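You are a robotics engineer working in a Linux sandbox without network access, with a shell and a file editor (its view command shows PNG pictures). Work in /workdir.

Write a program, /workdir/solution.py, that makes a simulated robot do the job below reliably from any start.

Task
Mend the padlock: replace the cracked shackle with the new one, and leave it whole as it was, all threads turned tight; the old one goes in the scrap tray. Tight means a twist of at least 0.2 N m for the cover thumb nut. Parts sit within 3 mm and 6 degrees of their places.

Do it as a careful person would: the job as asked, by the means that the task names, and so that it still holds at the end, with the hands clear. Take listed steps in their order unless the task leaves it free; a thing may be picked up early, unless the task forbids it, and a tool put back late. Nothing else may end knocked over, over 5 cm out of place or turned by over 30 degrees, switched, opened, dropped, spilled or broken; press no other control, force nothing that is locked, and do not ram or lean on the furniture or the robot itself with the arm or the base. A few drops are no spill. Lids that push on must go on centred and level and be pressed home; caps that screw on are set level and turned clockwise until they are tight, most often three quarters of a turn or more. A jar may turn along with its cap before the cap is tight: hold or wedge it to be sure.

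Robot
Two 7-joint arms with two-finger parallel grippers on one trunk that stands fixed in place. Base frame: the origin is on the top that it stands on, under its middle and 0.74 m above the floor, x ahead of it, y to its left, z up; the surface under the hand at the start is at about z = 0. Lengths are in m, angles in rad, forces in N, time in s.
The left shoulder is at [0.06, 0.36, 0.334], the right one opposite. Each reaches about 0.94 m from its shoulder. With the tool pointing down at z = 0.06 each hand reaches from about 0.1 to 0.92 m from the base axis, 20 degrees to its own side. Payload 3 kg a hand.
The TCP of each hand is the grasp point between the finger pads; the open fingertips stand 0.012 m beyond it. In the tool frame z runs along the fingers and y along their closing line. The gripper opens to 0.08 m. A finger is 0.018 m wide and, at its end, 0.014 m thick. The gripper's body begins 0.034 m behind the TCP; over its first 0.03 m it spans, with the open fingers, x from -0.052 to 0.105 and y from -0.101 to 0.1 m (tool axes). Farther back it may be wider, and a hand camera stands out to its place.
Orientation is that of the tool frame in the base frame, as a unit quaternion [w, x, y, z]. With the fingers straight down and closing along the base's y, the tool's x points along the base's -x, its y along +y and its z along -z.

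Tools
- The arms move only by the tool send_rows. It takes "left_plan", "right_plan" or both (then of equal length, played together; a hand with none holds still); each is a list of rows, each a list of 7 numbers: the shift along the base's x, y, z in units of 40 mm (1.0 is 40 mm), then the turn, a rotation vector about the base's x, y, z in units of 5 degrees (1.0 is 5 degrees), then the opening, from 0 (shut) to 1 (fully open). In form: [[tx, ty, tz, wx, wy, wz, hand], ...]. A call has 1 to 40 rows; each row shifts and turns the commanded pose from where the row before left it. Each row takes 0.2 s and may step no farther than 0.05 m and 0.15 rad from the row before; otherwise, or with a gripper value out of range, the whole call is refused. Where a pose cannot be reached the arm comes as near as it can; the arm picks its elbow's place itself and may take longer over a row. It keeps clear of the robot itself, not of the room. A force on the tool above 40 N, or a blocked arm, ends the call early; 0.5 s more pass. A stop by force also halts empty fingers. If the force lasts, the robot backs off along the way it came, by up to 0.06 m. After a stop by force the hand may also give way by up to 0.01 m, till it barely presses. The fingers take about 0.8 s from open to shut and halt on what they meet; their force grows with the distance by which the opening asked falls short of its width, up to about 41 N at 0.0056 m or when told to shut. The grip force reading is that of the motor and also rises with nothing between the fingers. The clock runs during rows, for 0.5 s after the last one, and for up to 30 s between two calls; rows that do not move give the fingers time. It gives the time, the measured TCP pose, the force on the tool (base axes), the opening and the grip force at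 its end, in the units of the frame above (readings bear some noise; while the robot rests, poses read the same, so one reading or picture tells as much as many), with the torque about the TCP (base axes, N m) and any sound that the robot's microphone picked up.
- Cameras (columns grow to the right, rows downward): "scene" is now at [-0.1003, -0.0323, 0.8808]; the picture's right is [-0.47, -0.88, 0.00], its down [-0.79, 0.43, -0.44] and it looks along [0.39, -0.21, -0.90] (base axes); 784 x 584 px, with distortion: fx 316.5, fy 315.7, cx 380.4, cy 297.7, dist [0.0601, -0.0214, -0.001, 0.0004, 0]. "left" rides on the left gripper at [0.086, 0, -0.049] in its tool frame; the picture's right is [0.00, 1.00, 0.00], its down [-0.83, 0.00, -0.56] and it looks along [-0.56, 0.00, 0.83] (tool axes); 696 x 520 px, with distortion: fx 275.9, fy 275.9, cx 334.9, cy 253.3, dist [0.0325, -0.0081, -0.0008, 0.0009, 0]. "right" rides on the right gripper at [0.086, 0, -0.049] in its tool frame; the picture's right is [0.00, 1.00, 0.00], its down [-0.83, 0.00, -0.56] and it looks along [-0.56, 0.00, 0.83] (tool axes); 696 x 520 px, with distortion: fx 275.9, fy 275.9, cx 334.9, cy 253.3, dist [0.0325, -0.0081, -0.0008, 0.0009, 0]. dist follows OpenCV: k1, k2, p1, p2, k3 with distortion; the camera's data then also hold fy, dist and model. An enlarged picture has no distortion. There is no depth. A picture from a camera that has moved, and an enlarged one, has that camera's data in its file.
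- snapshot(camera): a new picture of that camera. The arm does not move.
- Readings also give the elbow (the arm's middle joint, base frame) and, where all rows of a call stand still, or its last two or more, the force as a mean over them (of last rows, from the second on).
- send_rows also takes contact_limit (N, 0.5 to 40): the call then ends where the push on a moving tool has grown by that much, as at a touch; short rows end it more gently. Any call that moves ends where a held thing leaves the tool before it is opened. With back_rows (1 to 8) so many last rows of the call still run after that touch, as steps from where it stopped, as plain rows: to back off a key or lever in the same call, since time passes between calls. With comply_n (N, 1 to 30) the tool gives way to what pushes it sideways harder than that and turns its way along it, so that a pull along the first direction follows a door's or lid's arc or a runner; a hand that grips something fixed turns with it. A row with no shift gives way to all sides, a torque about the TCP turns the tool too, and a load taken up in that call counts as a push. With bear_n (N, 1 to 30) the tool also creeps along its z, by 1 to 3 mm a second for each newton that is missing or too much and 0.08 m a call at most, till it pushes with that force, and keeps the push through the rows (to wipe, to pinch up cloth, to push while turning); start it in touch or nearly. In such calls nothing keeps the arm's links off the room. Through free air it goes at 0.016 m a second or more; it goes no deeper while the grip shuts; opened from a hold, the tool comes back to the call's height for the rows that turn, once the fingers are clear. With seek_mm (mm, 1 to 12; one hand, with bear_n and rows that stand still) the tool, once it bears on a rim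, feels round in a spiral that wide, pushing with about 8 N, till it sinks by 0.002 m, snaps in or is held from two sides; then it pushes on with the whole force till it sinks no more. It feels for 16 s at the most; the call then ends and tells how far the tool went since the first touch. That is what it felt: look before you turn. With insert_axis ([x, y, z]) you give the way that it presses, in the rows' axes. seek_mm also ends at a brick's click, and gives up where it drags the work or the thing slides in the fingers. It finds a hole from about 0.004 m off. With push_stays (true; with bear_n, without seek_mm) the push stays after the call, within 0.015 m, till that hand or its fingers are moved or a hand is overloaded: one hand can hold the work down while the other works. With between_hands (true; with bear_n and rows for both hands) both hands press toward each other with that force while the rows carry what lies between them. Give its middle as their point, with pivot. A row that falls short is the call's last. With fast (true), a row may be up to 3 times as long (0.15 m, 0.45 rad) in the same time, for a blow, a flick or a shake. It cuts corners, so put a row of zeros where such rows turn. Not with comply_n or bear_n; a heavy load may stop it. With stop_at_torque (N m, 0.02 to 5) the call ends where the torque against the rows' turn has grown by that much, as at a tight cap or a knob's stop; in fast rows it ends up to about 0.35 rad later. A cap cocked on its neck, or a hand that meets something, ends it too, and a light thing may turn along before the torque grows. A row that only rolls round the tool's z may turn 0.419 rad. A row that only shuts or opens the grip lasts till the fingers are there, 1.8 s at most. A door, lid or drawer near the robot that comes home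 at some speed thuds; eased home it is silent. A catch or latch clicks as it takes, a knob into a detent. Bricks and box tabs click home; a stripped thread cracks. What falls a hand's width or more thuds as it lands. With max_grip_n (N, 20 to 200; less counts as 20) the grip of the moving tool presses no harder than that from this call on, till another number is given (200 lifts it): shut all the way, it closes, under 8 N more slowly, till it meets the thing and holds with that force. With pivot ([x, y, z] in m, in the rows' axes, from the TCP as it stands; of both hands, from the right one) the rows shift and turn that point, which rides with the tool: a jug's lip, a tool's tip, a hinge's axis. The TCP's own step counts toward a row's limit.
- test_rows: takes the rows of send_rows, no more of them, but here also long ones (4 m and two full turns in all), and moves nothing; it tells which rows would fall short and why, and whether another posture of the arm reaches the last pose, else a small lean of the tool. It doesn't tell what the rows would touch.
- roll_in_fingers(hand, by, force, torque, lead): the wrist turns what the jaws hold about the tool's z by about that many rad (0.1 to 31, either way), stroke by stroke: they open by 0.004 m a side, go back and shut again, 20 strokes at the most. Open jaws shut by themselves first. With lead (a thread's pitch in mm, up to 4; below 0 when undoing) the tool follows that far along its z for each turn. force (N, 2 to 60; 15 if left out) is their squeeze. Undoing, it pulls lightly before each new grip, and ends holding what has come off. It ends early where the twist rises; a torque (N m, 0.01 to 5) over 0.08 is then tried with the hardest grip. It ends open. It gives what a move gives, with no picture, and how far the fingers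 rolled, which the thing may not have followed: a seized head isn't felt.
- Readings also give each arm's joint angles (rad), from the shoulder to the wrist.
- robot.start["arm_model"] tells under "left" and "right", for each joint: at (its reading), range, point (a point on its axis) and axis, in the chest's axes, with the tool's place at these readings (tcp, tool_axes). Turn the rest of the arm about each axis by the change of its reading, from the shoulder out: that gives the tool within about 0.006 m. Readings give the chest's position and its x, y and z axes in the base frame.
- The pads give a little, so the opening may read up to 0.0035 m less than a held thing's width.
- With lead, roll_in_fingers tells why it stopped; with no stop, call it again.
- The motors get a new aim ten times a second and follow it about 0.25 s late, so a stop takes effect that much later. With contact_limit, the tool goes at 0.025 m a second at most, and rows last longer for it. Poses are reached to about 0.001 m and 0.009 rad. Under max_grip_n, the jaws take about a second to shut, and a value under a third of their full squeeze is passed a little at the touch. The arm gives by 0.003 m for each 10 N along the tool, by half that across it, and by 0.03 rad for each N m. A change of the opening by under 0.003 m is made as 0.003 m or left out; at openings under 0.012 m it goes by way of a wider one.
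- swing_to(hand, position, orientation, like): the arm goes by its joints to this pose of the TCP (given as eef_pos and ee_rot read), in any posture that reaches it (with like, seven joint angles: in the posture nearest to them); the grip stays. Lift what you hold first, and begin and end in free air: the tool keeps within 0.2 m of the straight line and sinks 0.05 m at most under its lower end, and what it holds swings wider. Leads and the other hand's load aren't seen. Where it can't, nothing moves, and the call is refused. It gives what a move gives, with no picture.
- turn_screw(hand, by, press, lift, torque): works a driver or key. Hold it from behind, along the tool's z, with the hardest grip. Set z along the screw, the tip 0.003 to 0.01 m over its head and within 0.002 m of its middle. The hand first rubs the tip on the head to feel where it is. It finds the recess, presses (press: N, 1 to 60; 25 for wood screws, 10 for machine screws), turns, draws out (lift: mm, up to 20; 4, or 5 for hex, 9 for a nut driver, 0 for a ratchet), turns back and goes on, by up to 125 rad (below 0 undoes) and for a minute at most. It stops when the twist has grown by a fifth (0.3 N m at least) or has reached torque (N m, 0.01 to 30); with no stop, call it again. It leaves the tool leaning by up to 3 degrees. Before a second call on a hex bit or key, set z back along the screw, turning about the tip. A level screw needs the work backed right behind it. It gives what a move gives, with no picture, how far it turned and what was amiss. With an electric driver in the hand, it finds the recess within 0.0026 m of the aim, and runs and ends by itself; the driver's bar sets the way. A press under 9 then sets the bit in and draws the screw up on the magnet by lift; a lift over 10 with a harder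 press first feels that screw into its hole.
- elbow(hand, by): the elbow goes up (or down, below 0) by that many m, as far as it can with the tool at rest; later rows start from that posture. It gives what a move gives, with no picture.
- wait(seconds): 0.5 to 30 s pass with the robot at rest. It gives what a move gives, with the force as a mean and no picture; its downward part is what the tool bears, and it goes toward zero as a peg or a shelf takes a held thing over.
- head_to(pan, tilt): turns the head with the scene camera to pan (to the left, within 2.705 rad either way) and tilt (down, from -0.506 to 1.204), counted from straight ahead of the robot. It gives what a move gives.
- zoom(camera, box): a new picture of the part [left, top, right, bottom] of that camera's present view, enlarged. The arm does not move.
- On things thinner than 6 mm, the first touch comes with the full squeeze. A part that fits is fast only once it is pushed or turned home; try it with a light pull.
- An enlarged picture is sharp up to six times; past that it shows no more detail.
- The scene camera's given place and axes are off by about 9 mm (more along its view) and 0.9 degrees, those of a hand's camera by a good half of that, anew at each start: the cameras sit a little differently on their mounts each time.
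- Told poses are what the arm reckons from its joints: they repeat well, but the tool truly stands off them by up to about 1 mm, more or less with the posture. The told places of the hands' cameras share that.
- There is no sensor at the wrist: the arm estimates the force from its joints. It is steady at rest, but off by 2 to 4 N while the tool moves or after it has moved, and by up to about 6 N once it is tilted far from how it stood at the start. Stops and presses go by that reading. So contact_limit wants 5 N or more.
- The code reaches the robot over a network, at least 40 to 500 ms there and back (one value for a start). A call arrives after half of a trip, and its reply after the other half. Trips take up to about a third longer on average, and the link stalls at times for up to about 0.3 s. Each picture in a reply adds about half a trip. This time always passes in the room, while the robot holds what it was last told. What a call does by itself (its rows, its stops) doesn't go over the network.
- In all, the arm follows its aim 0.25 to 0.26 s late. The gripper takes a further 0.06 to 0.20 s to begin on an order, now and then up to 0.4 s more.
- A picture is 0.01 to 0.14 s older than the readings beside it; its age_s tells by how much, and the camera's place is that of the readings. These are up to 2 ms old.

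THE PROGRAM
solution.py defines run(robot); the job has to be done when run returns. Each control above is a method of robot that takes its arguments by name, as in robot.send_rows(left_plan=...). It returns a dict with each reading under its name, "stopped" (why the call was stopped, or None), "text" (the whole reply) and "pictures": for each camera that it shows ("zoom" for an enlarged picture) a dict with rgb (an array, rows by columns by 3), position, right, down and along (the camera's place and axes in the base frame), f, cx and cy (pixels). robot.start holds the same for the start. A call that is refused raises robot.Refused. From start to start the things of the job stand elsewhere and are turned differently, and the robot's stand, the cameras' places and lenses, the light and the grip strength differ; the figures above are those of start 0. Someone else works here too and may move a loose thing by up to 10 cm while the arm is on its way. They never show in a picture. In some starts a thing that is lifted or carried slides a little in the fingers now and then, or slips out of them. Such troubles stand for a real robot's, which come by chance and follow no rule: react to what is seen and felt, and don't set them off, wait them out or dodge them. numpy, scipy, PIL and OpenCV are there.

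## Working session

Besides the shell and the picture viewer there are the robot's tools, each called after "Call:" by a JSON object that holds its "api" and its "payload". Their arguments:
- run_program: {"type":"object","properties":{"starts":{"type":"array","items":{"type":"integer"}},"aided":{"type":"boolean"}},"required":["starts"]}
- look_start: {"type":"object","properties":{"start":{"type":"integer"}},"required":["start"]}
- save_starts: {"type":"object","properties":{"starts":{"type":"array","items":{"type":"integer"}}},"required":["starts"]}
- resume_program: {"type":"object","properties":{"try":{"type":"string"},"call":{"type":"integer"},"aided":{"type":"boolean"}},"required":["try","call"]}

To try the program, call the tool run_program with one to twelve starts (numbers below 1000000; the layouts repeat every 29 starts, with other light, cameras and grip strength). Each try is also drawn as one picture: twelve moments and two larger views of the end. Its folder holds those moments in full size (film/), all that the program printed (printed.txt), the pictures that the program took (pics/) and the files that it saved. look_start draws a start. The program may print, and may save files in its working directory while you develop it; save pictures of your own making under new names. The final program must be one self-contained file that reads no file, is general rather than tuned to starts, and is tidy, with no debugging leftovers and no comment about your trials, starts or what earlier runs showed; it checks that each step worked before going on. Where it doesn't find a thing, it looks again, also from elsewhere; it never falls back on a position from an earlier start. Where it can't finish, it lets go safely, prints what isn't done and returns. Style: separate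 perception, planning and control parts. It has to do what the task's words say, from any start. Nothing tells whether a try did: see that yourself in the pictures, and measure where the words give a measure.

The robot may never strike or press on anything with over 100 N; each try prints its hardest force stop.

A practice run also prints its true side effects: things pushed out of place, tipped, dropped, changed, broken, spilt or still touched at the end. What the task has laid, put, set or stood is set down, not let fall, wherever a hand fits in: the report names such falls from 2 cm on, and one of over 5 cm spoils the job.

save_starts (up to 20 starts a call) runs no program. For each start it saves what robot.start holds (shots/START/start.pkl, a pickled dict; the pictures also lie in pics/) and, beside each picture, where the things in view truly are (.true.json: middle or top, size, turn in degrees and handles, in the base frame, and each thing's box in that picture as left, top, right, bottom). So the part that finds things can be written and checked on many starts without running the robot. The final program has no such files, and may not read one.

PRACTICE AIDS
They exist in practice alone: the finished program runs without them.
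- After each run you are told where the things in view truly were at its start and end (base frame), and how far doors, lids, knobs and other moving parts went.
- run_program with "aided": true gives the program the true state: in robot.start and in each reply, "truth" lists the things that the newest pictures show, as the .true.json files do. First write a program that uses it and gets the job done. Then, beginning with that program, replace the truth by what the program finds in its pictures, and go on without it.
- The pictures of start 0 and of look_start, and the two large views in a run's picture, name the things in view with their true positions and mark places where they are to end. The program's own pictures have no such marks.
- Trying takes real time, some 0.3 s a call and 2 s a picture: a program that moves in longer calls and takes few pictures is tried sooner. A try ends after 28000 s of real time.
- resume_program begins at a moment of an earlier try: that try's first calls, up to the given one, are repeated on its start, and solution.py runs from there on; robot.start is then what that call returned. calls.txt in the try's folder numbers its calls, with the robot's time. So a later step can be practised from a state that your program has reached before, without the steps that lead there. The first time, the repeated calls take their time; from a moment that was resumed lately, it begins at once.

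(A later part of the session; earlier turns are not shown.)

```bash
cd /workdir; cat src/60_job.py
```

```text
# ---------------------------------------------------------------------------------------------
# The job: getting about and looking
# ---------------------------------------------------------------------------------------------

HEAD_POSES = [(0.0, 1.2), (0.6, 1.0), (-0.6, 1.0), (0.0, 0.7)]
SCENE_ERROR = 25 * MM     # how far the scene camera may misplace a thing
# Views of the lock for a camera's calibration: the picture's reach, and for each view the hand's
# turn in degrees, how far it stands ahead of the lock and how high over the cover.
CALIBRATION = [(0.085, [(10, 0.01, 0.075), (90, 0.0, 0.13), (170, 0.0, 0.075)]),
               (0.055, [(180, 0.0, 0.045), (100, 0.06, 0.045), (80, 0.02, 0.11), (5, 0.01, 0.05)])]


class Workplace:
    """Both arms and the bench; one arm at a time works at the board, the other is parked."""

    def __init__(self, robot):
        self.robot = robot
        self.bench = Bench()
        self.left, self.right = Arm(robot, "left"), Arm(robot, "right")
        self.arm = self.right
        self.overview = None

    @property
    def hub(self):
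        """A place over the board that both hands reach at any yaw."""
        return apply(self.bench.board, (15 * MM, 30 * MM, 0))

    def other(self, arm):
        return self.left if arm is self.right else self.right

    def use(self, arm):
        """Have this arm at the board."""
        if arm is not self.arm:
            self.withdraw()
            self.note_surroundings(self.scene_view())
            self.arm = arm
        if arm.parked:
            arm.enter(self.hub)

    def withdraw(self):
        """Park the arm that is at the board."""
        arm = self.arm
        for _ in range(3):
            if arm.parked:
                return
            with suppress(Setback):
                self.travel(arm.doorstep(self.hub), opening=WIDEST)
                arm.leave()
            if not arm.parked:
                arm.raise_elbow()
        if not arm.parked:
            raise Unfinished(f"the {arm.side} arm does not get out of the way")

    def travel(self, goal, beyond=(), opening=None):
        """Go to a pose, if the arm can, and can go on from there through those `beyond`."""
        arm = self.arm
        lowest = LOWEST_EMPTY if arm.load is None else 0
        for route in plan_routes(arm.hand, goal, arm.wrist, arm.body(), self.bench.obstacles(4 * MM),
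                                 self.hub, lowest):
            if arm.can_follow([*route, *beyond]):
                arm.opening = arm.opening if opening is None else opening
                arm.follow(route)
                return True
        return False

    def scene_view(self, point=None, radius=None):
        """A new picture of the scene camera, enlarged round a point if one is given."""
        camera = None if self.overview is None else self.overview.camera
        if point is None:
            return View(self.robot.snapshot(camera="scene")["pictures"]["scene"], camera)
        reply = self.robot.zoom(camera="scene", box=self.overview.box_round(point, radius))
        return View(reply["pictures"]["zoom"], camera)

    def note_surroundings(self, view):
        """Take note of the leaflet and the tray, from a scene picture without the arms in it."""
        self.overview = view
        heights = leaflet_heights(view, self.bench.board, Relief.low, Relief.high, Relief.step)
        self.bench.leaflet = Relief(heights)
        self.note_tray(view, SCENE_ERROR)

    def note_tray(self, view, error):
        """Tells whether a picture shows the tray; notes its place if that is off by over `error`."""
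        bench = self.bench
        last = bench.parts.get(TRAY, bench.board @ TRAY_ON_BOARD)
        fit = (recognise([view], TRAY, [last], bench.fixtures)
               or find_part(view, TRAY, last[:3, 3], 0.12, bench.fixtures))
        if fit is not None and gap_between(fit.pose, last)[0] > error:
            bench.parts[TRAY] = fit.pose
        return fit is not None

    def survey(self):
        """Find the board with the scene camera, and with it roughly the lock."""
        for pan, tilt in HEAD_POSES:
            self.robot.head_to(pan=pan, tilt=tilt)
            view = self.scene_view()
            board = find_board(view, (-0.1, -0.6), (0.7, 0.6), 5 * MM, np.radians(np.arange(0, 360, 3)))
            if board is not None:
                break
        else:
            raise Unfinished("the repair board is not to be seen")
        self.overview = view
        finer = find_board(view, board[:2, 3] - 0.3, board[:2, 3] + 0.3, 2 * MM,
                           yaw_of(board) + np.radians(np.arange(-4, 4.1, 0.5)))
        self.place_board(board if finer is None else finer)

    def place_board(self, board):
        bench = self.bench
        bench.set_board(board)
        bench.parts.update({CASE: board @ CASE_ON_BOARD, TRAY: board @ TRAY_ON_BOARD})
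        bench.parts.update({part: bench.seat(part) for part in (OLD_SHACKLE, COVER, NUT)})
        self.note_surroundings(self.overview)

    def calibrate_camera(self, arm):
        """Find how this hand's camera sits and where exactly the whole lock lies."""
        self.use(arm)
        for reach, stations in CALIBRATION:
            views, result = [], None
            for turn in np.radians([0, 35, 70]):
                for yaw, ahead, height in stations:
                    cover = self.bench.seat(COVER)
                    look = pose(yaw=-arm.wrist.sense * (np.radians(yaw) + turn)) @ pose((ahead, 0, height))
                    if self.travel(cover @ look):
                        views.append(arm.look(cover[:3, 3], reach))
                result = calibrate(views, self.bench.seat(NUT))
                if result is not None:
                    break
            if result is None:
                raise Unfinished(f"the {arm.side} hand's camera does not find the lock")
            correction, case = result
            arm.mount = arm.mount @ correction
            board = case @ inverse(CASE_ON_BOARD)
            self.overview.camera = board @ inverse(self.bench.board) @ self.overview.camera
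            self.place_board(board)

    def measure_lock(self, views):
        """Bring the case's pose up to date from pictures of it, open or covered."""
        part, offset = (COVER, SEAT[COVER]) if self.bench.seated(COVER) else (CASE, np.eye(4))
        fit = fit_part(views, part, self.bench.parts[CASE] @ offset, LYING)
        if fit.support >= 0.4:
            self.bench.move_lock(fit.pose @ inverse(offset))

    def examine(self, part, views, guess):
        """Fit a part near a pose in these views, or None."""
        bench = self.bench
        if isinstance(part, Shackle) and gap_between(guess, bench.seat(part))[0] < 10 * MM:
            undisturbed = bench.is_seat(part, guess)
            self.measure_lock(views)
            seat = bench.seat(part)
            if part is OLD_SHACKLE and undisturbed and part.spottiness(views[-1], seat) > 0.15:
                return Fit(seat, 1.0, views, flat=True)
            if part is NEW_SHACKLE:
                fit = fit_part(views, NEW_SHACKLE_IN_CASE, seat, LYING)
                if fit.support >= 0.7:
                    return replace(fit, flat=True)
        return recognise(views, part, [guess], bench.surfaces(part))

    def inspect(self, part, guess):
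        """Look closely for a part near a pose, with whichever hand gets there."""
        point = apply(guess, part.middle)
        for arm in (self.arm, self.other(self.arm)):
            self.use(arm)
            looks = plan_looks(point, arm.hand, self.bench.obstacles(4 * MM))
            if any(self.travel(look, opening=WIDEST) for look in looks):
                view = arm.look(point, part.size + 22 * MM)
                return (self.examine(part, [view], guess)
                        or find_part(arm.look(point, part.size + 60 * MM), part, point, 0.06,
                                     self.bench.surfaces(part)))
        return None

    def gauge_nut(self):
        """Fit the nut on its stud from two sides, which also tells its height; or None."""
        self.use(self.arm)
        arm, nut, views = self.arm, self.bench.parts[NUT], []
        place = at_height(nut, self.bench.seat(NUT)[2, 3] + HOVER)
        yaws = arm.wrist.yaws(place).mean() + np.array([-0.5, 0.5]) * np.pi
        for yaw in sorted(yaws, key=lambda yaw: abs(yaw - arm.wrist.yaw(arm.hand))):
            if self.travel(pose(place[:3, 3], yaw), opening=WIDEST):
                views.append(arm.look(self.bench.seat(COVER)[:3, 3], COVER.size))
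        if len(views) < 2:
            return None
        fit = fit_part(views, NUT, nut, UPRIGHT)
        self.measure_lock(views)
        return fit if fit.support >= NUT.least_support else None

    def sightings(self, part):
        """Places where a part may be: where it last was, then what the scene camera shows."""
        bench = self.bench
        if part in bench.parts:
            yield bench.parts.pop(part)
        self.withdraw()
        self.note_surroundings(self.scene_view())
        relief, found = bench.surfaces(part), []
        for y in (0.14, -0.14):
            point = apply(bench.board, (0, y, BOARD_TOP))
            found += search_part(self.scene_view(point, 0.19), part, point - 0.17, point + 0.17,
                                 BOARD_TOP + 4 * MM, count=4)
        for score, guess in sorted(found, key=lambda entry: -entry[0])[:5]:
            if score > 0.3 and relief.under(apply(guess, part.middle)) < 0.04:
                yield guess
        for spot in grid(-0.5 * BOARD_HALF, 0.85 * BOARD_HALF, 0.1, BOARD_TOP + part.rest_height):
            yield bench.board @ pose(spot)

    def locate(self, part):
        """Look where a part lies now, and search for it if it is not where it was."""
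        fit = self.gauge_nut() if part is NUT and self.bench.seated(NUT) else None
        if fit is None:
            fit = next(filter(None, (self.inspect(part, guess) for guess in self.sightings(part))), None)
        if fit is None:
            raise Unfinished(f"the {part.name} is not to be found")
        self.bench.parts[part] = fit.pose
        return fit


# ---------------------------------------------------------------------------------------------
# The job: handling the parts
# ---------------------------------------------------------------------------------------------

TRIES, TRIES_PER_ARM = 12, 4
SLIDE_IN = 1.5 * MM       # a shackle goes down this far out of its grooves' ends
# Where to try again, in mm from the aim, when a part does not go down into its seat.
RETRY_OFFSETS = [(0, 0), (0.9, 0), (0, 0.9), (-0.9, 0), (0, -0.9),
                 (1.3, 1.3), (-1.3, 1.3), (-1.3, -1.3), (1.3, -1.3)]


def pick_up(place, part, fit):
    """Grip a part and lift it a little; False if this arm has no grip on it."""
    arm, bench = place.arm, place.bench
    goal = bench.seat(part) if part in (COVER, NEW_SHACKLE) else None
    grips = plan_grips(part, fit.pose, bench.obstacles(2 * MM, part), arm.hand, arm.wrist, goal)
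    reached = (g for g in grips if place.travel(levelled(g.hover), [g.hover, g.hand], g.opening))
    grip = next(reached, None)
    if grip is None:
        return False
    view = arm.look(apply(fit.pose, part.middle), part.size + 8 * MM)
    again = place.examine(part, fit.views + [view], fit.pose) or place.examine(part, [view], fit.pose)
    if again is None or gap_between(again.pose, fit.pose)[0] > 6 * MM:
        raise Setback(f"the {part.name} is no longer where it was")
    bench.parts[part] = again.pose
    grip = plan_grip(grip.hold, again.pose, bench.obstacles(1 * MM, part))
    if grip is None:
        raise Setback(f"there is no room for the fingers at the {part.name}")
    arm.opening = grip.opening
    arm.align(grip.hover)
    if not arm.sink(grip.hand, 12 * MM, grip.slack + 0.7 * MM):
        raise Setback(f"the fingers met something on their way to the {part.name}")
    close_on(place, part, grip.hold)
    error = (inverse(grip.hand) @ arm.hand)[:3, 3] * [1, 0, 1]
    take_up(place, part, shifted(inverse(grip.hand) @ again.pose, -error))
    return True


def close_on(place, part, hold):
    place.arm.shut()
    if not -4.5 * MM < place.arm.gap - hold.width < 2 * MM:
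        raise Setback(f"the fingers did not close on the {part.name}")


def take_up(place, part, held):
    """Note how the part sits in the shut fingers, and lift it off its rest."""
    arm = place.arm
    arm.load = Load(part, held, arm.gap + MM)
    del place.bench.parts[part]
    review_load(arm)
    lift = 8 * MM + part.size * np.sin(tilt_of(arm.hand))
    if arm.feel(shifted(arm.hand, lift * UP), 2 * MM, SNAG):
        raise Setback(f"the {part.name} does not come off")
    if tilt_of(arm.hand) > FLAT_ENOUGH / 2:
        arm.follow([levelled(arm.hand)])


def review_load(arm):
    """Look at the held part and follow it if it has slid; tells whether its pose is known."""
    load = arm.load
    part, first = load.part, load.seen is None
    if part is OLD_SHACKLE:
        return False
    expected = arm.hand @ (load.held if first else load.seen)
    view = arm.look(apply(expected, part.middle), part.size + 4 * MM)
    fit, slid = follow_part(view, part, expected, FREE if first else UNMOVED)
    if fit.support < 0.75 * part.least_support:
        return False
    if slid:
        load.held = inverse(arm.hand) @ fit.pose @ inverse(expected) @ arm.hand @ load.held
    if slid or first:
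        load.seen = inverse(arm.hand) @ fit.pose
    return True


def let_go(place):
    arm = place.arm
    load = arm.load
    place.bench.parts[load.part] = arm.hand @ load.held
    arm.open_to(load.width + 10 * MM)
    arm.rise(HOVER)


def lay_down(place, targets):
    """Lay the load at the first of these poses that the arm reaches; False if it reaches none."""
    arm, obstacles, taken = place.arm, place.bench.obstacles(3 * MM), []
    for target in targets[:24]:
        if any(gap_between(target, other)[0] < 0.06 for other in taken):
            continue
        hand = arm.load.hand_for(target)
        if place.travel(raised_clear(hand, arm.body(), obstacles, 18 * MM), [hand]):
            known = review_load(arm)
            hand = arm.load.hand_for(target)
            arm.align(at_height(hand, arm.hand[2, 3]))
            arm.sink(shifted(hand, -3 * MM * UP), 9 * MM, 4 * MM)
            if not known or arm.hand[2, 3] < hand[2, 3] + 6 * MM:
                let_go(place)
                return True
            arm.rise(HOVER)
            taken.append(target)
    return False


def lay_aside(place):
    arm = place.arm
    review_load(arm)
    return lay_down(place, plan_places(arm.load, place.bench, arm.hand,
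                                       [place.left.wrist, place.right.wrist]))


def discard(place):
    """Lay the load in the scrap tray, after a look from above at where that stands."""
    arm, bench = place.arm, place.bench
    tray = bench.parts[TRAY][:3, 3]
    overlooks = (shifted(arm.load.hand_for(target), (TRAY.height + 4 * MM) * UP)
                 for target in tray_places(arm.load, bench))
    if any(place.travel(overlook) for overlook in overlooks):
        if not place.note_tray(arm.look(tray, TRAY.size + 0.1), 0):
            return False
    return lay_down(place, tray_places(arm.load, bench))


def fit_in(place):
    """Put the load into its seat in the lock; False if it has to be gripped anew for that."""
    arm, bench = place.arm, place.bench
    load = arm.load
    part = load.part
    offset = {NUT: (0, 0, THREAD_LENGTH), NEW_SHACKLE: (SLIDE_IN, 0, 0)}.get(part, (0, 0, 0))

    def aim():
        target = bench.seat(part) @ pose(offset)
        if part is NUT:
            target = pose(target[:3, 3], yaw_of(load.held) + arm.wrist.yaws(target).mean())
        return target

    def over(hand, least=HEADROOM):
        return raised_clear(hand, arm.body(), bench.obstacles(4 * MM), least)

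    def well_held():
        return (review_load(arm) and tilt_of(load.held) < FLAT_ENOUGH
                and load.fits_at(aim(), bench.obstacles(1 * MM)))

    if not well_held():
        return False
    hand = load.hand_for(aim())
    look = pose([*bench.parts[CASE][:2, 3], over(hand)[2, 3]], yaw_of(hand)) @ pose((0.061, 0, 0))
    if place.travel(over(look, 0), [over(hand), hand]):
        place.measure_lock([arm.look(bench.parts[CASE][:3, 3], CASE.size + 4 * MM)])
    hand = load.hand_for(aim())
    if not (place.travel(over(hand), [hand]) and well_held()):
        return False
    height = arm.hand[2, 3]
    for dx, dy in RETRY_OFFSETS:
        hand = shifted(load.hand_for(aim()), (dx * MM, dy * MM, 0))
        arm.align(at_height(hand, height))
        if arm.sink(shifted(hand, -2 * MM * UP), 25 * MM, 3.2 * MM):
            if part is NEW_SHACKLE:
                arm.feel(shifted(levelled(arm.hand), -SLIDE_IN * bench.parts[CASE][:3, 0]), 0.5 * MM)
            let_go(place)
            return True
        arm.rise(4 * MM)
        height = arm.hand[2, 3]
        if not well_held():
            break
    return False


def recover(place):
    """After a setback: put down or write off what was held, and lift the open hand clear."""
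    arm = place.arm
    if arm.load is not None and arm.gap < arm.load.width - 5 * MM:
        place.bench.let_fall(arm.load.part, arm.hand @ arm.load.held)
        arm.load = None
    if arm.load is not None:
        drop = place.bench.surfaces().clearance(apply(arm.hand, arm.body()))
        try:
            arm.sink(shifted(levelled(arm.hand), -(max(drop, 0) + 20 * MM) * UP), 40 * MM, MM)
        except Setback:
            return recover(place)
        return let_go(place)
    if not arm.parked:
        arm.open_to(arm.gap + 10 * MM)
        arm.follow([at_height(levelled(arm.hand), max(arm.hand[2, 3], LOWEST_EMPTY + 20 * MM))])


def bring(place, part, arms, deliver, arrived):
    """Take a part to its goal till a look shows that it is there; the arms try it by turns."""
    place.use(arms[0])
    for attempt in range(TRIES + 1):
        arm = arms[attempt // TRIES_PER_ARM % len(arms)]
        try:
            fit = place.locate(part)
            if arrived(part):
                return
            if attempt == TRIES:
                break
            if place.arm is not arm:
                place.use(arm)
                fit = place.locate(part)
            take = unscrew if part is NUT and place.bench.seated(NUT) else pick_up
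            if not take(place, part, fit):
                place.use(place.other(place.arm))
                if not take(place, part, place.locate(part)):
                    raise Unfinished(f"neither hand can grip the {part.name} where it lies")
            if not (deliver(place) or lay_aside(place)):
                raise Setback(f"there is no place for the {part.name}")
        except Setback as setback:
            print(f"Trying again: {setback}.")
            recover(place)
    raise Unfinished(f"the {part.name} did not get to its place")


# ---------------------------------------------------------------------------------------------
# The job: the thumb nut's thread
# ---------------------------------------------------------------------------------------------

NUT_OPENING = NUT_HOLD.width + 12 * MM
NUT_IN_HAND = pose((0, 0, NUT_HOLD.depths[1] - FINGER_TIP))
SEAT_TORQUE = 0.2         # N m; a stroke ends where the twist reading has grown by this
LOOSE_TORQUE = 0.1        # N m; a nut that bears less still runs free
TIGHT_TORQUE = 0.26       # N m; the 0.2 asked for and a margin for the measurement
FIRMING_STEP, FIRMING_STEPS = np.radians(8), 9


def nut_rise(place):
    """How far the nut stands over its seat."""
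    return place.bench.parts[NUT][2, 3] - place.bench.seat(NUT)[2, 3]


def nut_hand(place, rise, yaw):
    """The hand's pose round the nut when that stands so far over its seat."""
    seat = place.bench.seat(NUT)[2, 3]
    height = seat + np.clip(rise, 0, THREAD_LENGTH) - NUT_IN_HAND[2, 3]
    return pose([*place.bench.parts[NUT][:2, 3], height], yaw)


def reach_for_nut(place, sense):
    """Put the open fingers round the nut, wound back for turning it; gives the free yaws or None."""
    arm, rise = place.arm, nut_rise(place)
    ends = arm.wrist.yaws(place.bench.parts[NUT])[::sense]
    for share in ((0, 1), (0.15, 0.85), (0, 0.6), (0.4, 1), (0.3, 0.7)):
        first, last = np.interp(share, (0, 1), ends)
        hand = nut_hand(place, rise, first)
        sweep = [nut_hand(place, 0, yaw) for yaw in np.linspace(first, last, 20)]
        if place.travel(shifted(hand, HOVER * UP), [hand, *sweep], NUT_OPENING):
            arm.align(shifted(hand, 20 * MM * UP))
            if not arm.sink(hand, 12 * MM, 1.5 * MM):
                raise Setback("the fingers met something on their way to the thumb nut")
            return first, last
    return None


def wind_back(place, rise, yaw):
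    """Open the fingers and take them back round the nut for the next stroke."""
    arm = place.arm
    arm.open_to(NUT_OPENING)
    hand = nut_hand(place, rise, yaw)
    arm.roll(arm.wrist.turn(arm.hand, hand))
    if gap_between(arm.hand, hand)[0] > 0.6 * MM:
        arm.align(hand)


def unscrew(place, part, fit):
    """Turn the nut off its stud and lift it a little; False if this arm cannot."""
    arm = place.arm
    for _ in range(3):
        rise = nut_rise(place)
        loose = rise > THREAD_LENGTH - 1.2 * MM
        yaws = reach_for_nut(place, 1)
        if yaws is None:
            return False
        goal = THREAD_LENGTH + 0.5 * THREAD_PITCH
        rise = min(rise, goal - 0.7 * THREAD_PITCH)
        while True:
            close_on(place, NUT, NUT_HOLD)
            turn = min(yaws[1] - yaws[0], (goal - rise) / THREAD_PITCH * 2 * np.pi + 0.2)
            turned, stopped = arm.roll(turn, turn / (2 * np.pi) * THREAD_PITCH)
            if stopped or turned < turn / 2:
                raise Setback("the hand was stopped while it turned the thumb nut")
            rise += turned / (2 * np.pi) * THREAD_PITCH
            if rise >= goal:
                break
            wind_back(place, rise, yaws[0])
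        if loose:
            take_up(place, NUT, NUT_IN_HAND)
            return True
        place.bench.parts[NUT] = arm.hand @ NUT_IN_HAND
        arm.open_to(NUT_OPENING)
        arm.rise(HOVER)
        place.locate(NUT)
        if not place.bench.seated(NUT):
            raise Setback("the thumb nut has left its stud")
    raise Unfinished("the thumb nut does not come loose")


def firm_up(place):
    """Turn on by small steps till the nut is tight or proves loose; gives the twist that it bore twice.

    The torque reading changes with each motion of the arm, so a step's twist is taken from how
    far the reading drops as the fingers open.
    """
    arm, twists = place.arm, []
    for step in range(FIRMING_STEPS):
        close_on(place, NUT, NUT_HOLD)
        arm.send([arm.row(turn=-FIRMING_STEP * UP), arm.row(), arm.row()])
        wound = arm.torque
        arm.open_to(NUT_OPENING)
        twists = sorted([*twists, wound - arm.torque], reverse=True)
        if step >= 1 and twists[1] >= TIGHT_TORQUE or step >= 2 and twists[0] < LOOSE_TORQUE:
            break
    return twists[1]


def screw_down(place):
    """Turn the nut clockwise till it bears a firm twist; gives that twist."""
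    arm, rise = place.arm, nut_rise(place)
    yaws = reach_for_nut(place, -1)
    if yaws is None:
        raise Setback("the hand cannot turn round the thumb nut")
    stroke = yaws[1] - yaws[0] + FIRMING_STEP * FIRMING_STEPS
    twist_borne = 0.0
    while rise > -2.5 * THREAD_PITCH:
        close_on(place, NUT, NUT_HOLD)
        before = arm.hand
        descent = min(-stroke / (2 * np.pi) * THREAD_PITCH, max(rise, 0))
        _, stopped = arm.roll(stroke, -descent, stop_at_torque=SEAT_TORQUE)
        if stopped or rise < THREAD_PITCH:
            twist_borne = firm_up(place)
            if twist_borne >= TIGHT_TORQUE:
                break
        rise += min(arm.wrist.turn(before, arm.hand), -0.5) / (2 * np.pi) * THREAD_PITCH
        wind_back(place, rise, yaws[0])
    place.bench.parts[NUT] = nut_hand(place, rise, 0) @ NUT_IN_HAND
    arm.open_to(NUT_OPENING)
    arm.rise(HOVER)
    return twist_borne


def fasten_nut(place):
    """Put the nut on its stud and tighten it, till it is both down and tight."""
    for _ in range(4):
        arms = [place.arm, place.other(place.arm)]
        bring(place, NUT, arms, fit_in, place.bench.seated)
        try:
            twist_borne = screw_down(place)
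            place.locate(NUT)
            if twist_borne >= TIGHT_TORQUE and place.bench.seated(NUT) and nut_rise(place) < 1.5 * MM:
                print(f"The thumb nut is down and bore {twist_borne:.2f} N m.")
                return
            if nut_rise(place) > THREAD_LENGTH / 2:
                print("Trying again: the thumb nut has not taken its thread.")
                bring(place, NUT, arms, lay_aside, place.bench.laid_aside)
        except Setback as setback:
            print(f"Trying again: {setback}.")
            recover(place)
            place.use(place.other(place.arm))
    raise Unfinished("the thumb nut is not tight")


# ---------------------------------------------------------------------------------------------
# The job: its steps
# ---------------------------------------------------------------------------------------------


def scrap_old_shackle(place):
    def in_tray(part):
        if place.bench.seated(part):
            return False
        place.locate(TRAY)
        return place.bench.in_tray(part)

    bring(place, OLD_SHACKLE, [place.left], discard, in_tray)


def prepare(place):
    place.left.park_from_start()
    place.right.park_from_start()
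    place.survey()
    place.calibrate_camera(place.right)
    place.locate(NEW_SHACKLE)
    place.calibrate_camera(place.left)


def run(robot):
    place = Workplace(robot)
    bench, left, right = place.bench, place.left, place.right
    steps = [
        ("find the lock and the new shackle", lambda: prepare(place)),
        ("take the thumb nut off", lambda: bring(place, NUT, [left, right], lay_aside, bench.laid_aside)),
        ("take the cover off", lambda: bring(place, COVER, [left, right], lay_aside, bench.laid_aside)),
        ("put the cracked shackle in the scrap tray", lambda: scrap_old_shackle(place)),
        ("put the new shackle in", lambda: bring(place, NEW_SHACKLE, [right, left], fit_in, bench.seated)),
        ("put the cover on", lambda: bring(place, COVER, [right, left], fit_in, bench.seated)),
        ("screw the thumb nut on tight", lambda: fasten_nut(place)),
        ("see that the cracked shackle is still in the tray", lambda: scrap_old_shackle(place)),
        ("take the hands away", place.withdraw),
    ]
    for number, (name, step) in enumerate(steps):
        try:
            step()
        except (Unfinished, Setback, robot.Refused) as trouble:
            print(f"Stopping: {trouble}.")
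            try:
                recover(place)
            except (Setback, robot.Refused) as more:
                print(f"The hand could not be drawn back: {more}.")
            print("Not done: " + "; ".join(name for name, _ in steps[number:]) + ".")
            return
    print("The padlock is mended.")
```

```bash
cd /workdir; cat src/50_control.py
```

```text
# ---------------------------------------------------------------------------------------------
# Control: the motions of one arm
# ---------------------------------------------------------------------------------------------


class Setback(Exception):
    """Something went otherwise than planned; the step begins again with a new look."""


class Unfinished(Exception):
    """The job cannot go on."""


ROW_SHIFT, ROW_TURN, ROWS_PER_CALL = 40 * MM, np.radians(5), 40
TOOL_TO_HAND = np.diag([-1.0, 1.0, -1.0])

# Paces: the greatest shift and turn of one row.
TRAVEL, CARRY, TRIAL = (45 * MM, 0.135), (18 * MM, 0.12), (0.1, 0.6)
ROLL_PER_ROW = 0.4
TOUCH = 6                 # N; a rise in force that counts as a touch
SNAG = 12                 # N; the same for lifting, where the force reading is less steady

# From over the robot's front to where an arm is out of the other's way: x, y and yaw in degrees.
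WAYS_OUT = {"left": [(0.22, 0.0, -45), (0.40, 0.50, 0), (0.25, 0.78, 60)],
            "right": [(0.22, 0.0, 45), (0.40, -0.20, 20), (0.46, -0.48, 0)]}
DOORSTEP_HEIGHT = 0.15


class Arm:
    def __init__(self, robot, side):
        self.robot, self.side = robot, side
        self.wrist = Wrist(robot.start["arm_model"][side])
        self.way_out = [pose((x, y, HIGHEST), np.radians(yaw)) for x, y, yaw in WAYS_OUT[side]]
        self.load = None
        self.parked = False
        self.rest_posture = None
        self.read(robot.start)
        self.opening = min(self.gap, WIDEST)
        self.lens = View(robot.start["pictures"][side])
        self.mount = inverse(self.hand) @ self.lens.camera

    def read(self, reply):
        w, x, y, z = reply[f"{self.side}_ee_rot"]
        self.hand = pose(reply[f"{self.side}_eef_pos"],
                         rotation=Rotation.from_quat([x, y, z, w]).as_matrix() @ TOOL_TO_HAND)
        self.gap = reply[f"{self.side}_finger_gap"]
        self.torque = reply[f"{self.side}_moment"][2]
        self.joints = np.array(reply[f"{self.side}_joint angles"])

    def body(self):
        """Points on the underside of the hand and of what it holds."""
        if self.load is None:
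            return hand_body(0, WIDEST)
        return np.concatenate([hand_body(self.load.width, self.load.width), self.load.points()])

    def row(self, shift=(0, 0, 0), turn=(0, 0, 0)):
        return [*(float(v / ROW_SHIFT) for v in shift), *(float(v / ROW_TURN) for v in turn),
                float(self.opening / WIDEST)]

    def rows_between(self, start, goal, pace):
        """Rows along the straight way to a pose, turning the way that the wrist allows."""
        shift, turn = goal[:3, 3] - start[:3, 3], self.wrist.turn(start, goal)
        lean = lean_of(goal) - lean_of(start)
        angle = abs(turn) + np.linalg.norm(lean)
        count = int(max(np.linalg.norm(shift) / pace[0], angle / pace[1])) + 1
        share = np.linspace(0, 1, count + 1)[:, None]
        turns = Rotation.from_rotvec(lean_of(start) + share * lean) * Rotation.from_rotvec(share * turn * UP)
        return [self.row(shift / count, step) for step in (turns[1:] * turns[:-1].inv()).as_rotvec()]

    def legs(self, corners):
        """The stretches from the hand's pose through these corners, without empty ones."""
        start = self.hand
        for i, corner in enumerate(corners):
            distance, angle = gap_between(start, corner)
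            if distance > 1.5 * MM or angle > 0.02 or (i == len(corners) - 1 and start is self.hand):
                yield start, corner
                start = corner

    def send(self, rows, **options):
        """Play rows; tells whether they were stopped early."""
        for first in range(0, len(rows), ROWS_PER_CALL):
            plan = {f"{self.side}_plan": rows[first:first + ROWS_PER_CALL]}
            reply = self.robot.send_rows(**plan, **options)
            self.read(reply)
            if self.load is not None and self.gap < self.load.width - 5 * MM:
                raise Setback(f"the {self.load.part.name} slipped out of the fingers")
            if reply["stopped"]:
                return True
        return False

    def can_follow(self, corners):
        rows = [row for leg in self.legs(corners) for row in self.rows_between(*leg, TRIAL)]
        reply = self.robot.test_rows(**{f"{self.side}_plan": rows[:ROWS_PER_CALL]})
        return "fall short" not in reply["text"]

    def follow(self, corners):
        """Move through free air, with a pause at each corner."""
        pace = TRAVEL if self.load is None else CARRY
        rows = [row for leg in self.legs(corners)
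                for row in self.rows_between(*leg, pace) + [self.row()]]
        if self.send(rows):
            raise Setback(f"the {self.side} arm was stopped on its way")
        distance, angle = gap_between(self.hand, corners[-1])
        if distance > 10 * MM or angle > 0.1:
            raise Setback(f"the {self.side} arm fell short of its goal")

    def align(self, goal):
        """Move the short way to a pose as exactly as the arm can."""
        for _ in range(3):
            distance, angle = gap_between(self.hand, goal)
            if distance < 0.35 * MM and angle < 0.012:
                break
            if self.send(self.rows_between(self.hand, goal, CARRY)):
                raise Setback(f"the {self.side} arm was stopped on its way")

    def feel(self, goal, step, limit=TOUCH):
        """Move by short steps towards a pose; tells whether something was touched on the way."""
        return self.send(self.rows_between(self.hand, goal, (step, 0.05)), contact_limit=limit)

    def sink(self, goal, creep, slack):
        """Go down to a pose by feel; tells whether the hand came within `slack` of its height.

        It creeps for the last stretch. The force reading alone can end a move, so a stop counts
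        only when it comes twice at one height.
        """
        for stage, step, margin in ((shifted(goal, creep * UP), 4 * MM, 3 * MM), (goal, 1 * MM, slack)):
            last = np.inf
            while self.hand[2, 3] > stage[2, 3] + margin:
                if self.hand[2, 3] > last - 0.5 * MM:
                    return False
                last = self.hand[2, 3]
                self.feel(stage, step)
        return True

    def rise(self, height):
        self.follow([shifted(levelled(self.hand), height * UP)])

    def open_to(self, opening):
        self.load, self.opening = None, min(opening, WIDEST)
        self.send([self.row()])

    def shut(self):
        self.opening = 0.0
        if self.send([self.row()] * 2):
            self.send([self.row()] * 2)

    def roll(self, turn, rise=0.0, **options):
        """Turn about the hand's own axis; tells how far it went and whether it was stopped."""
        count = int(abs(turn) / ROLL_PER_ROW) + 1
        before = self.hand
        stopped = self.send([self.row(rise / count * UP, turn / count * UP)] * count, **options)
        return self.wrist.turn(before, self.hand), stopped

    def look(self, point, radius):
        """An enlarged picture of what lies round a point."""
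        self.lens.camera = self.hand @ self.mount
        reply = self.robot.zoom(camera=self.side, box=self.lens.box_round(point, radius))
        return View(reply["pictures"]["zoom"], self.lens.camera)

    def doorstep(self, hub):
        return pose([*hub[:2], DOORSTEP_HEIGHT], yaw_of(self.way_out[0]))

    def park_from_start(self):
        self.opening = WIDEST
        self.follow([at_height(levelled(self.hand), HIGHEST), *self.way_out[1:]])
        self.parked, self.rest_posture = True, self.joints

    def enter(self, hub):
        self.parked = False
        self.follow([*self.way_out[-2::-1], self.doorstep(hub)])

    def leave(self):
        """Go straight up and out of the other arm's way; False if the arm has no way there."""
        up = at_height(levelled(self.hand), HIGHEST)
        routes = ([up, *self.way_out], [up, *self.way_out[1:]])
        route = next(filter(self.can_follow, routes), None)
        if route is not None:
            self.follow(route)
            self.parked = True
            self.resume_posture()
        return self.parked

    def resume_posture(self):
        """Undo the drift of the elbow that comes of working close to the shoulder."""
        if np.abs(self.joints - self.rest_posture).max() > 0.7:
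            x, y, z, w = Rotation.from_matrix(self.hand[:3, :3] @ TOOL_TO_HAND).as_quat().tolist()
            with suppress(self.robot.Refused):
                self.read(self.robot.swing_to(hand=self.side, position=self.hand[:3, 3].tolist(),
                                              orientation=[w, x, y, z], like=self.rest_posture.tolist()))

    def raise_elbow(self):
        with suppress(self.robot.Refused):
            self.read(self.robot.elbow(hand=self.side, by=0.15))
```

```bash
cd /workdir; cat src/40_planning.py
```

```text
# ---------------------------------------------------------------------------------------------
# Planning: what stands where
# ---------------------------------------------------------------------------------------------


class Relief:
    """Heights over the table, on a grid in the base frame."""

    low, high, step = np.array([-0.1, -0.5]), np.array([0.7, 0.5]), 2 * MM
    shape = tuple(np.rint((high - low) / step).astype(int))

    def __init__(self, heights=None):
        self.heights = np.zeros(self.shape, np.float32) if heights is None else heights

    @classmethod
    def of_board(cls, board):
        cells = np.moveaxis(np.indices(cls.shape), 0, -1) * cls.step + cls.low
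        x, y = np.moveaxis((cells - board[:2, 3]) @ board[:2, :2], -1, 0)
        relief = cls()
        for x0, x1, y0, y1, top in BOARD_BOXES:
            relief.heights[(x >= x0) & (x <= x1) & (y >= y0) & (y <= y1)] = top
        return relief

    @classmethod
    def of_points(cls, points):
        relief = cls()
        np.maximum.at(relief.heights, cls.cells(points), points[:, 2])
        return cls(cv2.morphologyEx(relief.heights, cv2.MORPH_CLOSE, np.ones((5, 5), np.uint8)))

    @classmethod
    def cells(cls, points):
        cells = np.rint((np.asarray(points)[..., :2] - cls.low) / cls.step).astype(int)
        return tuple(np.moveaxis(np.clip(cells, 0, np.array(cls.shape) - 1), -1, 0))

    def under(self, points):
        return self.heights[self.cells(points)]

    def clearance(self, points):
        """How far the points could sink before the first of them touches."""
        return np.min(points[..., 2] - self.under(points), axis=-1)

    def widened(self, margin):
        return Relief(cv2.dilate(self.heights, disc(2 * margin / self.step))) if margin else self

    def __or__(self, other):
        return Relief(np.maximum(self.heights, other.heights))


class Bench:
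    """What is known of the work place. `parts` holds the poses of the parts that are at rest."""

    def __init__(self):
        self.board = None
        self.fixtures = Relief()
        self.leaflet = Relief()
        self.parts = {}

    def set_board(self, board):
        self.board = board
        self.fixtures = Relief.of_board(board)

    def surfaces(self, without=None):
        """The true relief: what a part may lie on."""
        return self.relief(0, without) | self.leaflet

    def obstacles(self, margin, without=None):
        """The relief with a margin round everything."""
        return self.relief(margin, without) | self.leaflet.widened(8 * MM)

    def relief(self, margin, without):
        relief = self.fixtures
        for part, T in self.parts.items():
            if part is not without:
                relief = relief | Relief.of_points(apply(T, part.body()))
        return relief.widened(margin)

    def seat(self, part):
        return self.parts[CASE] @ SEAT[part]

    def is_seat(self, part, T):
        """Whether this pose is the part's place in the lock; the nut may be anywhere on its stud."""
        if part is NUT:
            x, y, rise = apply(inverse(self.seat(NUT)), T[:3, 3])
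            return np.hypot(x, y) < 3 * MM and -2 * MM < rise < THREAD_LENGTH + 2 * MM
        distance, angle = gap_between(T, self.seat(part))
        return distance < 2.2 * MM and angle < np.radians(3.5)

    def seated(self, part):
        return part in self.parts and self.is_seat(part, self.parts[part])

    def move_lock(self, case):
        """Take note of where the case now lies, with what is seated in it."""
        change = case @ inverse(self.parts[CASE])
        for part in [CASE] + [part for part in SEAT if self.seated(part)]:
            self.parts[part] = change @ self.parts[part]

    def in_tray(self, part):
        body = apply(inverse(self.parts[TRAY]) @ self.parts[part], part.body())
        return np.all(np.abs(body[:, :2]) < TRAY.half)

    def reserved(self):
        """The room that the work on the lock and at the tray needs."""
        seat = self.seat(NEW_SHACKLE)
        fingers = grid((-12 * MM, -48 * MM), (12 * MM, 48 * MM), 4 * MM)
        points = [apply(seat, fingers), apply(seat, NEW_SHACKLE.body())]
        points += [apply(self.parts[part], part.body()) for part in (CASE, TRAY)]
        return Relief.of_points(np.concatenate(points))

    def laid_aside(self, part):
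        """Whether the part lies level and out of the way."""
        T = self.parts[part]
        return tilt_of(T) < FLAT_ENOUGH and not self.reserved().under(apply(T, part.body())).any()

    def let_fall(self, part, T):
        """Take note that a part has come down from this pose."""
        T = levelled(T)
        self.parts[part] = shifted(T, -self.surfaces(part).clearance(apply(T, part.body())) * UP)


# ---------------------------------------------------------------------------------------------
# Planning: grips, places and routes
#
# A hand's frame lies at its TCP with z up, y along the closing line and the camera towards -x.
# ---------------------------------------------------------------------------------------------

WIDEST = 80 * MM
FINGER_TIP = 12 * MM      # beyond the TCP
HOVER = 45 * MM           # an empty hand takes its last look this far over its grip
HEADROOM = 6 * MM         # between what moves and what it passes over
LOWEST_EMPTY = 70 * MM    # an empty hand travels at least this high
HIGHEST = 0.32
GREATEST_LEAN = np.radians(28)


def hand_body(gap, opening):
    """Points on the underside of a hand whose fingers move between two gaps."""
    finger = np.concatenate([
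        grid((-9 * MM, gap / 2), (9 * MM, opening / 2 + 14 * MM), 3 * MM, -FINGER_TIP),
        grid((-11 * MM, opening / 2), (11 * MM, opening / 2 + 24 * MM), 4 * MM, 4 * MM),
        grid((-11 * MM, opening / 2), (11 * MM, opening / 2 + 36 * MM), 6 * MM, 16 * MM)])
    palm = grid((-0.052, -0.101), (0.052, 0.101), 13 * MM, 34 * MM)
    camera = grid((-0.105, -0.05), (-0.052, 0.05), 13 * MM, 34 * MM)
    return np.concatenate([finger, finger * [1, -1, 1], palm, camera])


def raised_clear(hand, body, obstacles, least=0.0):
    """The pose lifted till the body has headroom, and by `least` in any case."""
    return shifted(hand, max(least, HEADROOM - obstacles.clearance(apply(hand, body))) * UP)


class Wrist:
    """How far an arm can turn a hand that points down."""

    def __init__(self, model):
        self.shoulder = np.array(model["point"][0][:2])
        self.sense = np.sign(model["axis"][-1][2] / -model["tool_axes"][2][2])
        self.limits = np.array(model["range"][-1]) + np.radians([22, -14])

    def yaws(self, T):
        """The least and the greatest yaw at this place."""
        x, y = T[:2, 3] - self.shoulder
        return np.sort(np.arctan2(y, x) + self.sense * self.limits)

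    def yaw(self, T):
        """The pose's yaw, counted on beyond half a turn as the wrist does."""
        middle = self.yaws(T).mean()
        return middle + wrapped(yaw_of(T) - middle)

    def allows(self, T):
        least, greatest = self.yaws(T)
        return least - 1e-6 <= self.yaw(T) <= greatest + 1e-6

    def turn(self, start, goal):
        return self.yaw(goal) - self.yaw(start)


@dataclass
class Hold:
    """A way to pinch a part, in the part's frame."""

    point: tuple          # between the fingers
    yaw: float            # of the hand
    width: float
    span: float           # between the two places that the finger tips have to reach below,
    depths: tuple         # and how far at least and at most
    cost: float = 0.0
    leaning: bool = False  # whether the hand leans as the part does


def shackle_holds():
    wire, bow, depths = Shackle.wire, Shackle.bow, (1.5 * MM, 3.5 * MM)
    bulge = 2.6 * MM      # of the bow over the width of a finger
    holds = []
    for flip, extra in ((0, 0), (np.pi, 0.4)):
        holds += [Hold((x * MM, 0, 0), flip, 2 * (bow + wire), 2 * bow, depths, cost + extra)
                  for x, cost in ((-1, 0), (-13, 1.0), (-26, 1.4))]
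        holds += [Hold((x * MM, y, 0), flip, 2 * wire, 0, depths, cost + extra)
                  for x, cost in ((-13, 2), (-32, 2), (-22, 2.1), (-3, 2.4), (-42, 3)) for y in (bow, -bow)]
        holds += [Hold(apply(pose(yaw=a), (bow - bulge / 2, 0, 0)), flip + a + np.pi / 2,
                       2 * wire + bulge, 0, depths, 2.5 + extra) for a in np.radians([-50, -25, 0, 25, 50])]
    return holds


def cover_holds():
    width, length, depths = 2 * COVER.half_x, 2 * COVER.half_y, (3.5 * MM, 6 * MM)
    holds = []
    for flip in (0, np.pi):
        holds += [Hold((0, y * MM, 0), flip + np.pi / 2, width, width, depths, abs(y) / 12)
                  for y in range(-24, 25, 4)]
        holds += [Hold((x * MM, 0, 0), flip, length, length, depths, 4 + abs(x) / 12)
                  for x in range(-16, 17, 8)]
    return holds


NUT_HOLD = Hold((0, 0, 0), 0, 2 * NUT.radius, 2 * NUT.radius, (6 * MM, 9.5 * MM))
HOLDS = {
    NUT: [replace(NUT_HOLD, yaw=yaw) for yaw in np.radians(np.arange(0, 360, 15))],
    COVER: cover_holds(),
    NEW_SHACKLE: shackle_holds(),
    OLD_SHACKLE: shackle_holds(),
}


@dataclass
class Grip:
    hold: Hold
    hand: np.ndarray
    opening: float
    slack: float          # how much higher the hand may stay
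    cost: float

    @property
    def hover(self):
        return at_height(self.hand, max(self.hand[2, 3] + HOVER, LOWEST_EMPTY))


def plan_grip(hold, T, obstacles):
    """The hand's pose for a hold on a part at T, or None where the fingers have no room."""
    pinch = T @ pose(hold.point, hold.yaw)
    shallow, deep = hold.depths
    if hold.leaning:
        hand = pinch @ pose((0, 0, FINGER_TIP - deep))
    else:
        across = pinch[:3, 1]
        lowest = pinch[2, 3] - abs(across[2]) * hold.span / 2
        hand = pose([*pinch[:2, 3], lowest + FINGER_TIP - deep], np.arctan2(-across[0], across[1]))
    for play, extra in ((7 * MM, 0), (4 * MM, 0.3)):
        opening = min(hold.width + 2 * play, WIDEST)
        lift = max(0, 1 * MM - obstacles.clearance(apply(hand, hand_body(hold.width, opening))))
        if lift <= deep - shallow:
            return Grip(hold, shifted(hand, lift * UP), opening, deep - shallow - lift,
                        hold.cost + extra + 0.1 * lift / MM)
    return None


@dataclass
class Load:
    """A part between the fingers; its poses are in the hand's frame."""

    part: Part
    held: np.ndarray
    width: float
    seen: np.ndarray = None    # as it showed in the camera, which tells whether it slides

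    def points(self):
        return apply(self.held, self.part.body())

    def hand_for(self, target):
        """The upright hand that brings the part down on the surface under this level pose."""
        turn = pose(yaw=yaw_of(target) - yaw_of(self.held))
        place = apply(target, self.part.middle) - apply(turn @ self.held, self.part.middle)
        place[2] = target[2, 3] - self.part.rest_height - self.points()[:, 2].min()
        return shifted(turn, place)

    def fits_at(self, target, obstacles):
        """Whether the fingers have room to let go there."""
        fingers = hand_body(self.width, self.width + 10 * MM)
        return obstacles.clearance(apply(self.hand_for(target), fingers)) > -0.5 * MM

    def footprint(self, target):
        """Points on the part at this pose, and on the fingers that let it go there."""
        body = hand_body(self.width, self.width + 14 * MM)
        tips = apply(self.hand_for(target), body[body[:, 2] < 0])
        return np.concatenate([apply(target, self.part.body()), tips])


def plan_grips(part, T, obstacles, hand, wrist, goal=None):
    """The grips on a part at T, the best first: those that can also set it down at the goal."""
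    def rank(grip):
        load = Load(part, inverse(grip.hand) @ T, grip.hold.width)
        serves = goal is None or (wrist.allows(load.hand_for(goal)) and load.fits_at(goal, obstacles))
        return not serves, grip.cost + 0.05 * abs(wrist.turn(hand, grip.hand))

    holds = HOLDS[part]
    if FLAT_ENOUGH < tilt_of(T) < GREATEST_LEAN:
        holds = ([replace(hold, leaning=True) for hold in holds]
                 + [replace(hold, cost=hold.cost + 1.5) for hold in holds])
    grips = [plan_grip(hold, T, obstacles) for hold in holds]
    return sorted([grip for grip in grips if grip is not None and wrist.allows(grip.hand)], key=rank)


def free_room(load, bench, hand, wrists):
    """For each place on the board, how far it is from all that a load has to keep clear of."""
    loose = [apply(T, part.body()) for part, T in bench.parts.items()
             if part in SEAT and not bench.seated(part)]
    if load.part is NUT and bench.seated(COVER):
        cover = Load(COVER, pose((0, 0, -6 * MM), np.pi / 2), 2 * COVER.half_x)
        loose += [cover.footprint(place) for place in plan_places(cover, bench, hand, wrists)[:1]]
    crowded = bench.obstacles(4 * MM) | bench.reserved().widened(3 * MM)
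    if loose:
        crowded = crowded | Relief.of_points(np.concatenate(loose)).widened(10 * MM)
    free = (crowded.heights < BOARD_TOP + MM).astype(np.uint8)
    return Relief(cv2.distanceTransform(free, cv2.DIST_L2, 3) * Relief.step)


def plan_places(load, bench, hand, wrists):
    """Free places on the board to lay a load down, the best first.

    A good place is roomy, near, within both arms' reach, and has the part turned as in the lock.
    """
    part = load.part
    obstacles, room = bench.obstacles(4 * MM), free_room(load, bench, hand, wrists)
    spots = apply(bench.board, grid(0.02 - BOARD_HALF, BOARD_HALF - 0.02, 6 * MM,
                                    BOARD_TOP + part.rest_height))
    fingers = hand_body(load.width, load.width + 14 * MM)
    ranked = []
    for yaw in yaw_of(bench.board) + np.radians(np.arange(0, 360, 30)):
        first = pose(spots[0], yaw) @ pose([*-part.middle[:2], 0])
        shifts = (spots - spots[0])[:, None]
        body = apply(first, part.body()) + shifts
        grip = load.hand_for(first)
        places = grip[:3, 3] + shifts[:, 0]
        space = room.under(body).min(axis=1)
        borne = np.mean(bench.fixtures.under(body) > 0, axis=1)
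        clear = obstacles.clearance(apply(grip, fingers) + shifts)
        cramped = sum(ramp(np.linalg.norm(places[:, :2] - wrist.shoulder, axis=1), 0.30, 0.27)
                      for wrist in wrists) + ramp(np.linalg.norm(places[:, :2], axis=1), 0.16, 0.13)
        askew = 0 if part is NUT else ramp(abs(wrapped(yaw - yaw_of(bench.board))), 0.6, 1.6)
        cost = (2 * ramp(space, 15 * MM, 0) + 5 * (1 - borne) + 2 * cramped + 3 * askew
                + 4 * np.linalg.norm(places - hand[:3, 3], axis=1)
                + 0.2 * abs(wrapped(yaw_of(grip) - yaw_of(hand))))
        good = np.flatnonzero((space > 0) & (borne > 0.85) & (clear > -0.5 * MM))
        while len(good):
            best = good[np.argmin(cost[good])]
            ranked.append((cost[best], shifted(first, shifts[best, 0])))
            good = good[np.linalg.norm(spots[good] - spots[best], axis=1) > 0.05]
    places = [place for _, place in sorted(ranked, key=lambda entry: entry[0])]
    return rail_places(load, bench) + places if isinstance(part, Shackle) else places


def rail_places(load, bench):
    """The poses in which a shackle lies across both rails, if they are free."""
    obstacles = bench.obstacles(3 * MM)
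    places = [bench.board @ RAILS @ pose(yaw=yaw) @ pose((17 * MM, 0, Shackle.wire))
              for yaw in (0, np.pi)]
    return [place for place in places if load.fits_at(place, obstacles)
            and obstacles.clearance(apply(place, load.part.body())) > -MM]


def tray_places(load, bench):
    """The poses in which a load lies in the middle of the scrap tray."""
    obstacles, part = bench.obstacles(3 * MM), load.part
    floor = levelled(bench.parts[TRAY] @ TRAY.floor)
    places = [floor @ pose((0, 0, part.rest_height), yaw) @ pose(-part.middle)
              for yaw in np.radians([0, 180, 15, -15, 165, -165, 90, -90, 40, -40, 140, -140])]
    return [place for place in places if load.fits_at(place, obstacles)]


def plan_looks(point, hand, obstacles):
    """Poses from which an empty hand's camera looks down on a point, the nearest first."""
    for turn in np.radians([0, 30, -30, 60, -60, 90, -90, 120, -120, 150, -150, 180]):
        for ahead in (45 * MM, 10 * MM):
            look = pose(point, yaw_of(hand) + turn) @ pose((ahead, 0, 70 * MM))
            clear = raised_clear(look, hand_body(WIDEST, WIDEST), obstacles)
            if clear[2, 3] < look[2, 3] + 0.03:
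                yield clear


def plan_routes(start, goal, wrist, body, obstacles, hub, lowest):
    """Routes that go up, across at a clear height and down, the lowest first."""
    start = levelled(start)
    detours = [[], [pose(start[:3, 3], yaw_of(goal))], [pose(goal[:3, 3], yaw_of(start))],
               [pose(hub, yaw_of(start)), pose(hub, yaw_of(goal))]]
    routes = []
    for detour in detours:
        corners = [start, *detour, goal]
        if not all(wrist.allows(corner) for corner in corners[1:]):
            continue
        height = max(lowest, goal[2, 3])
        for A, B in zip(corners, corners[1:]):
            turn, shift = wrist.turn(A, B), B[:3, 3] - A[:3, 3]
            count = int(np.linalg.norm(shift[:2]) / (3 * MM) + abs(turn) / 0.04) + 2
            path = [at_height(pose(A[:3, 3] + s * shift, yaw_of(A) + s * turn), 0)
                    for s in np.linspace(0, 1, count)]
            height = max(height, HEADROOM - min(obstacles.clearance(apply(T, body)) for T in path))
        if height <= HIGHEST:
            route = [at_height(start, max(start[2, 3], height))]
            route += [at_height(corner, height) for corner in corners[1:]] + [goal]
            routes.append((height + 3 * MM * len(detour), route))
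    return [route for _, route in sorted(routes, key=lambda entry: entry[0])]
```

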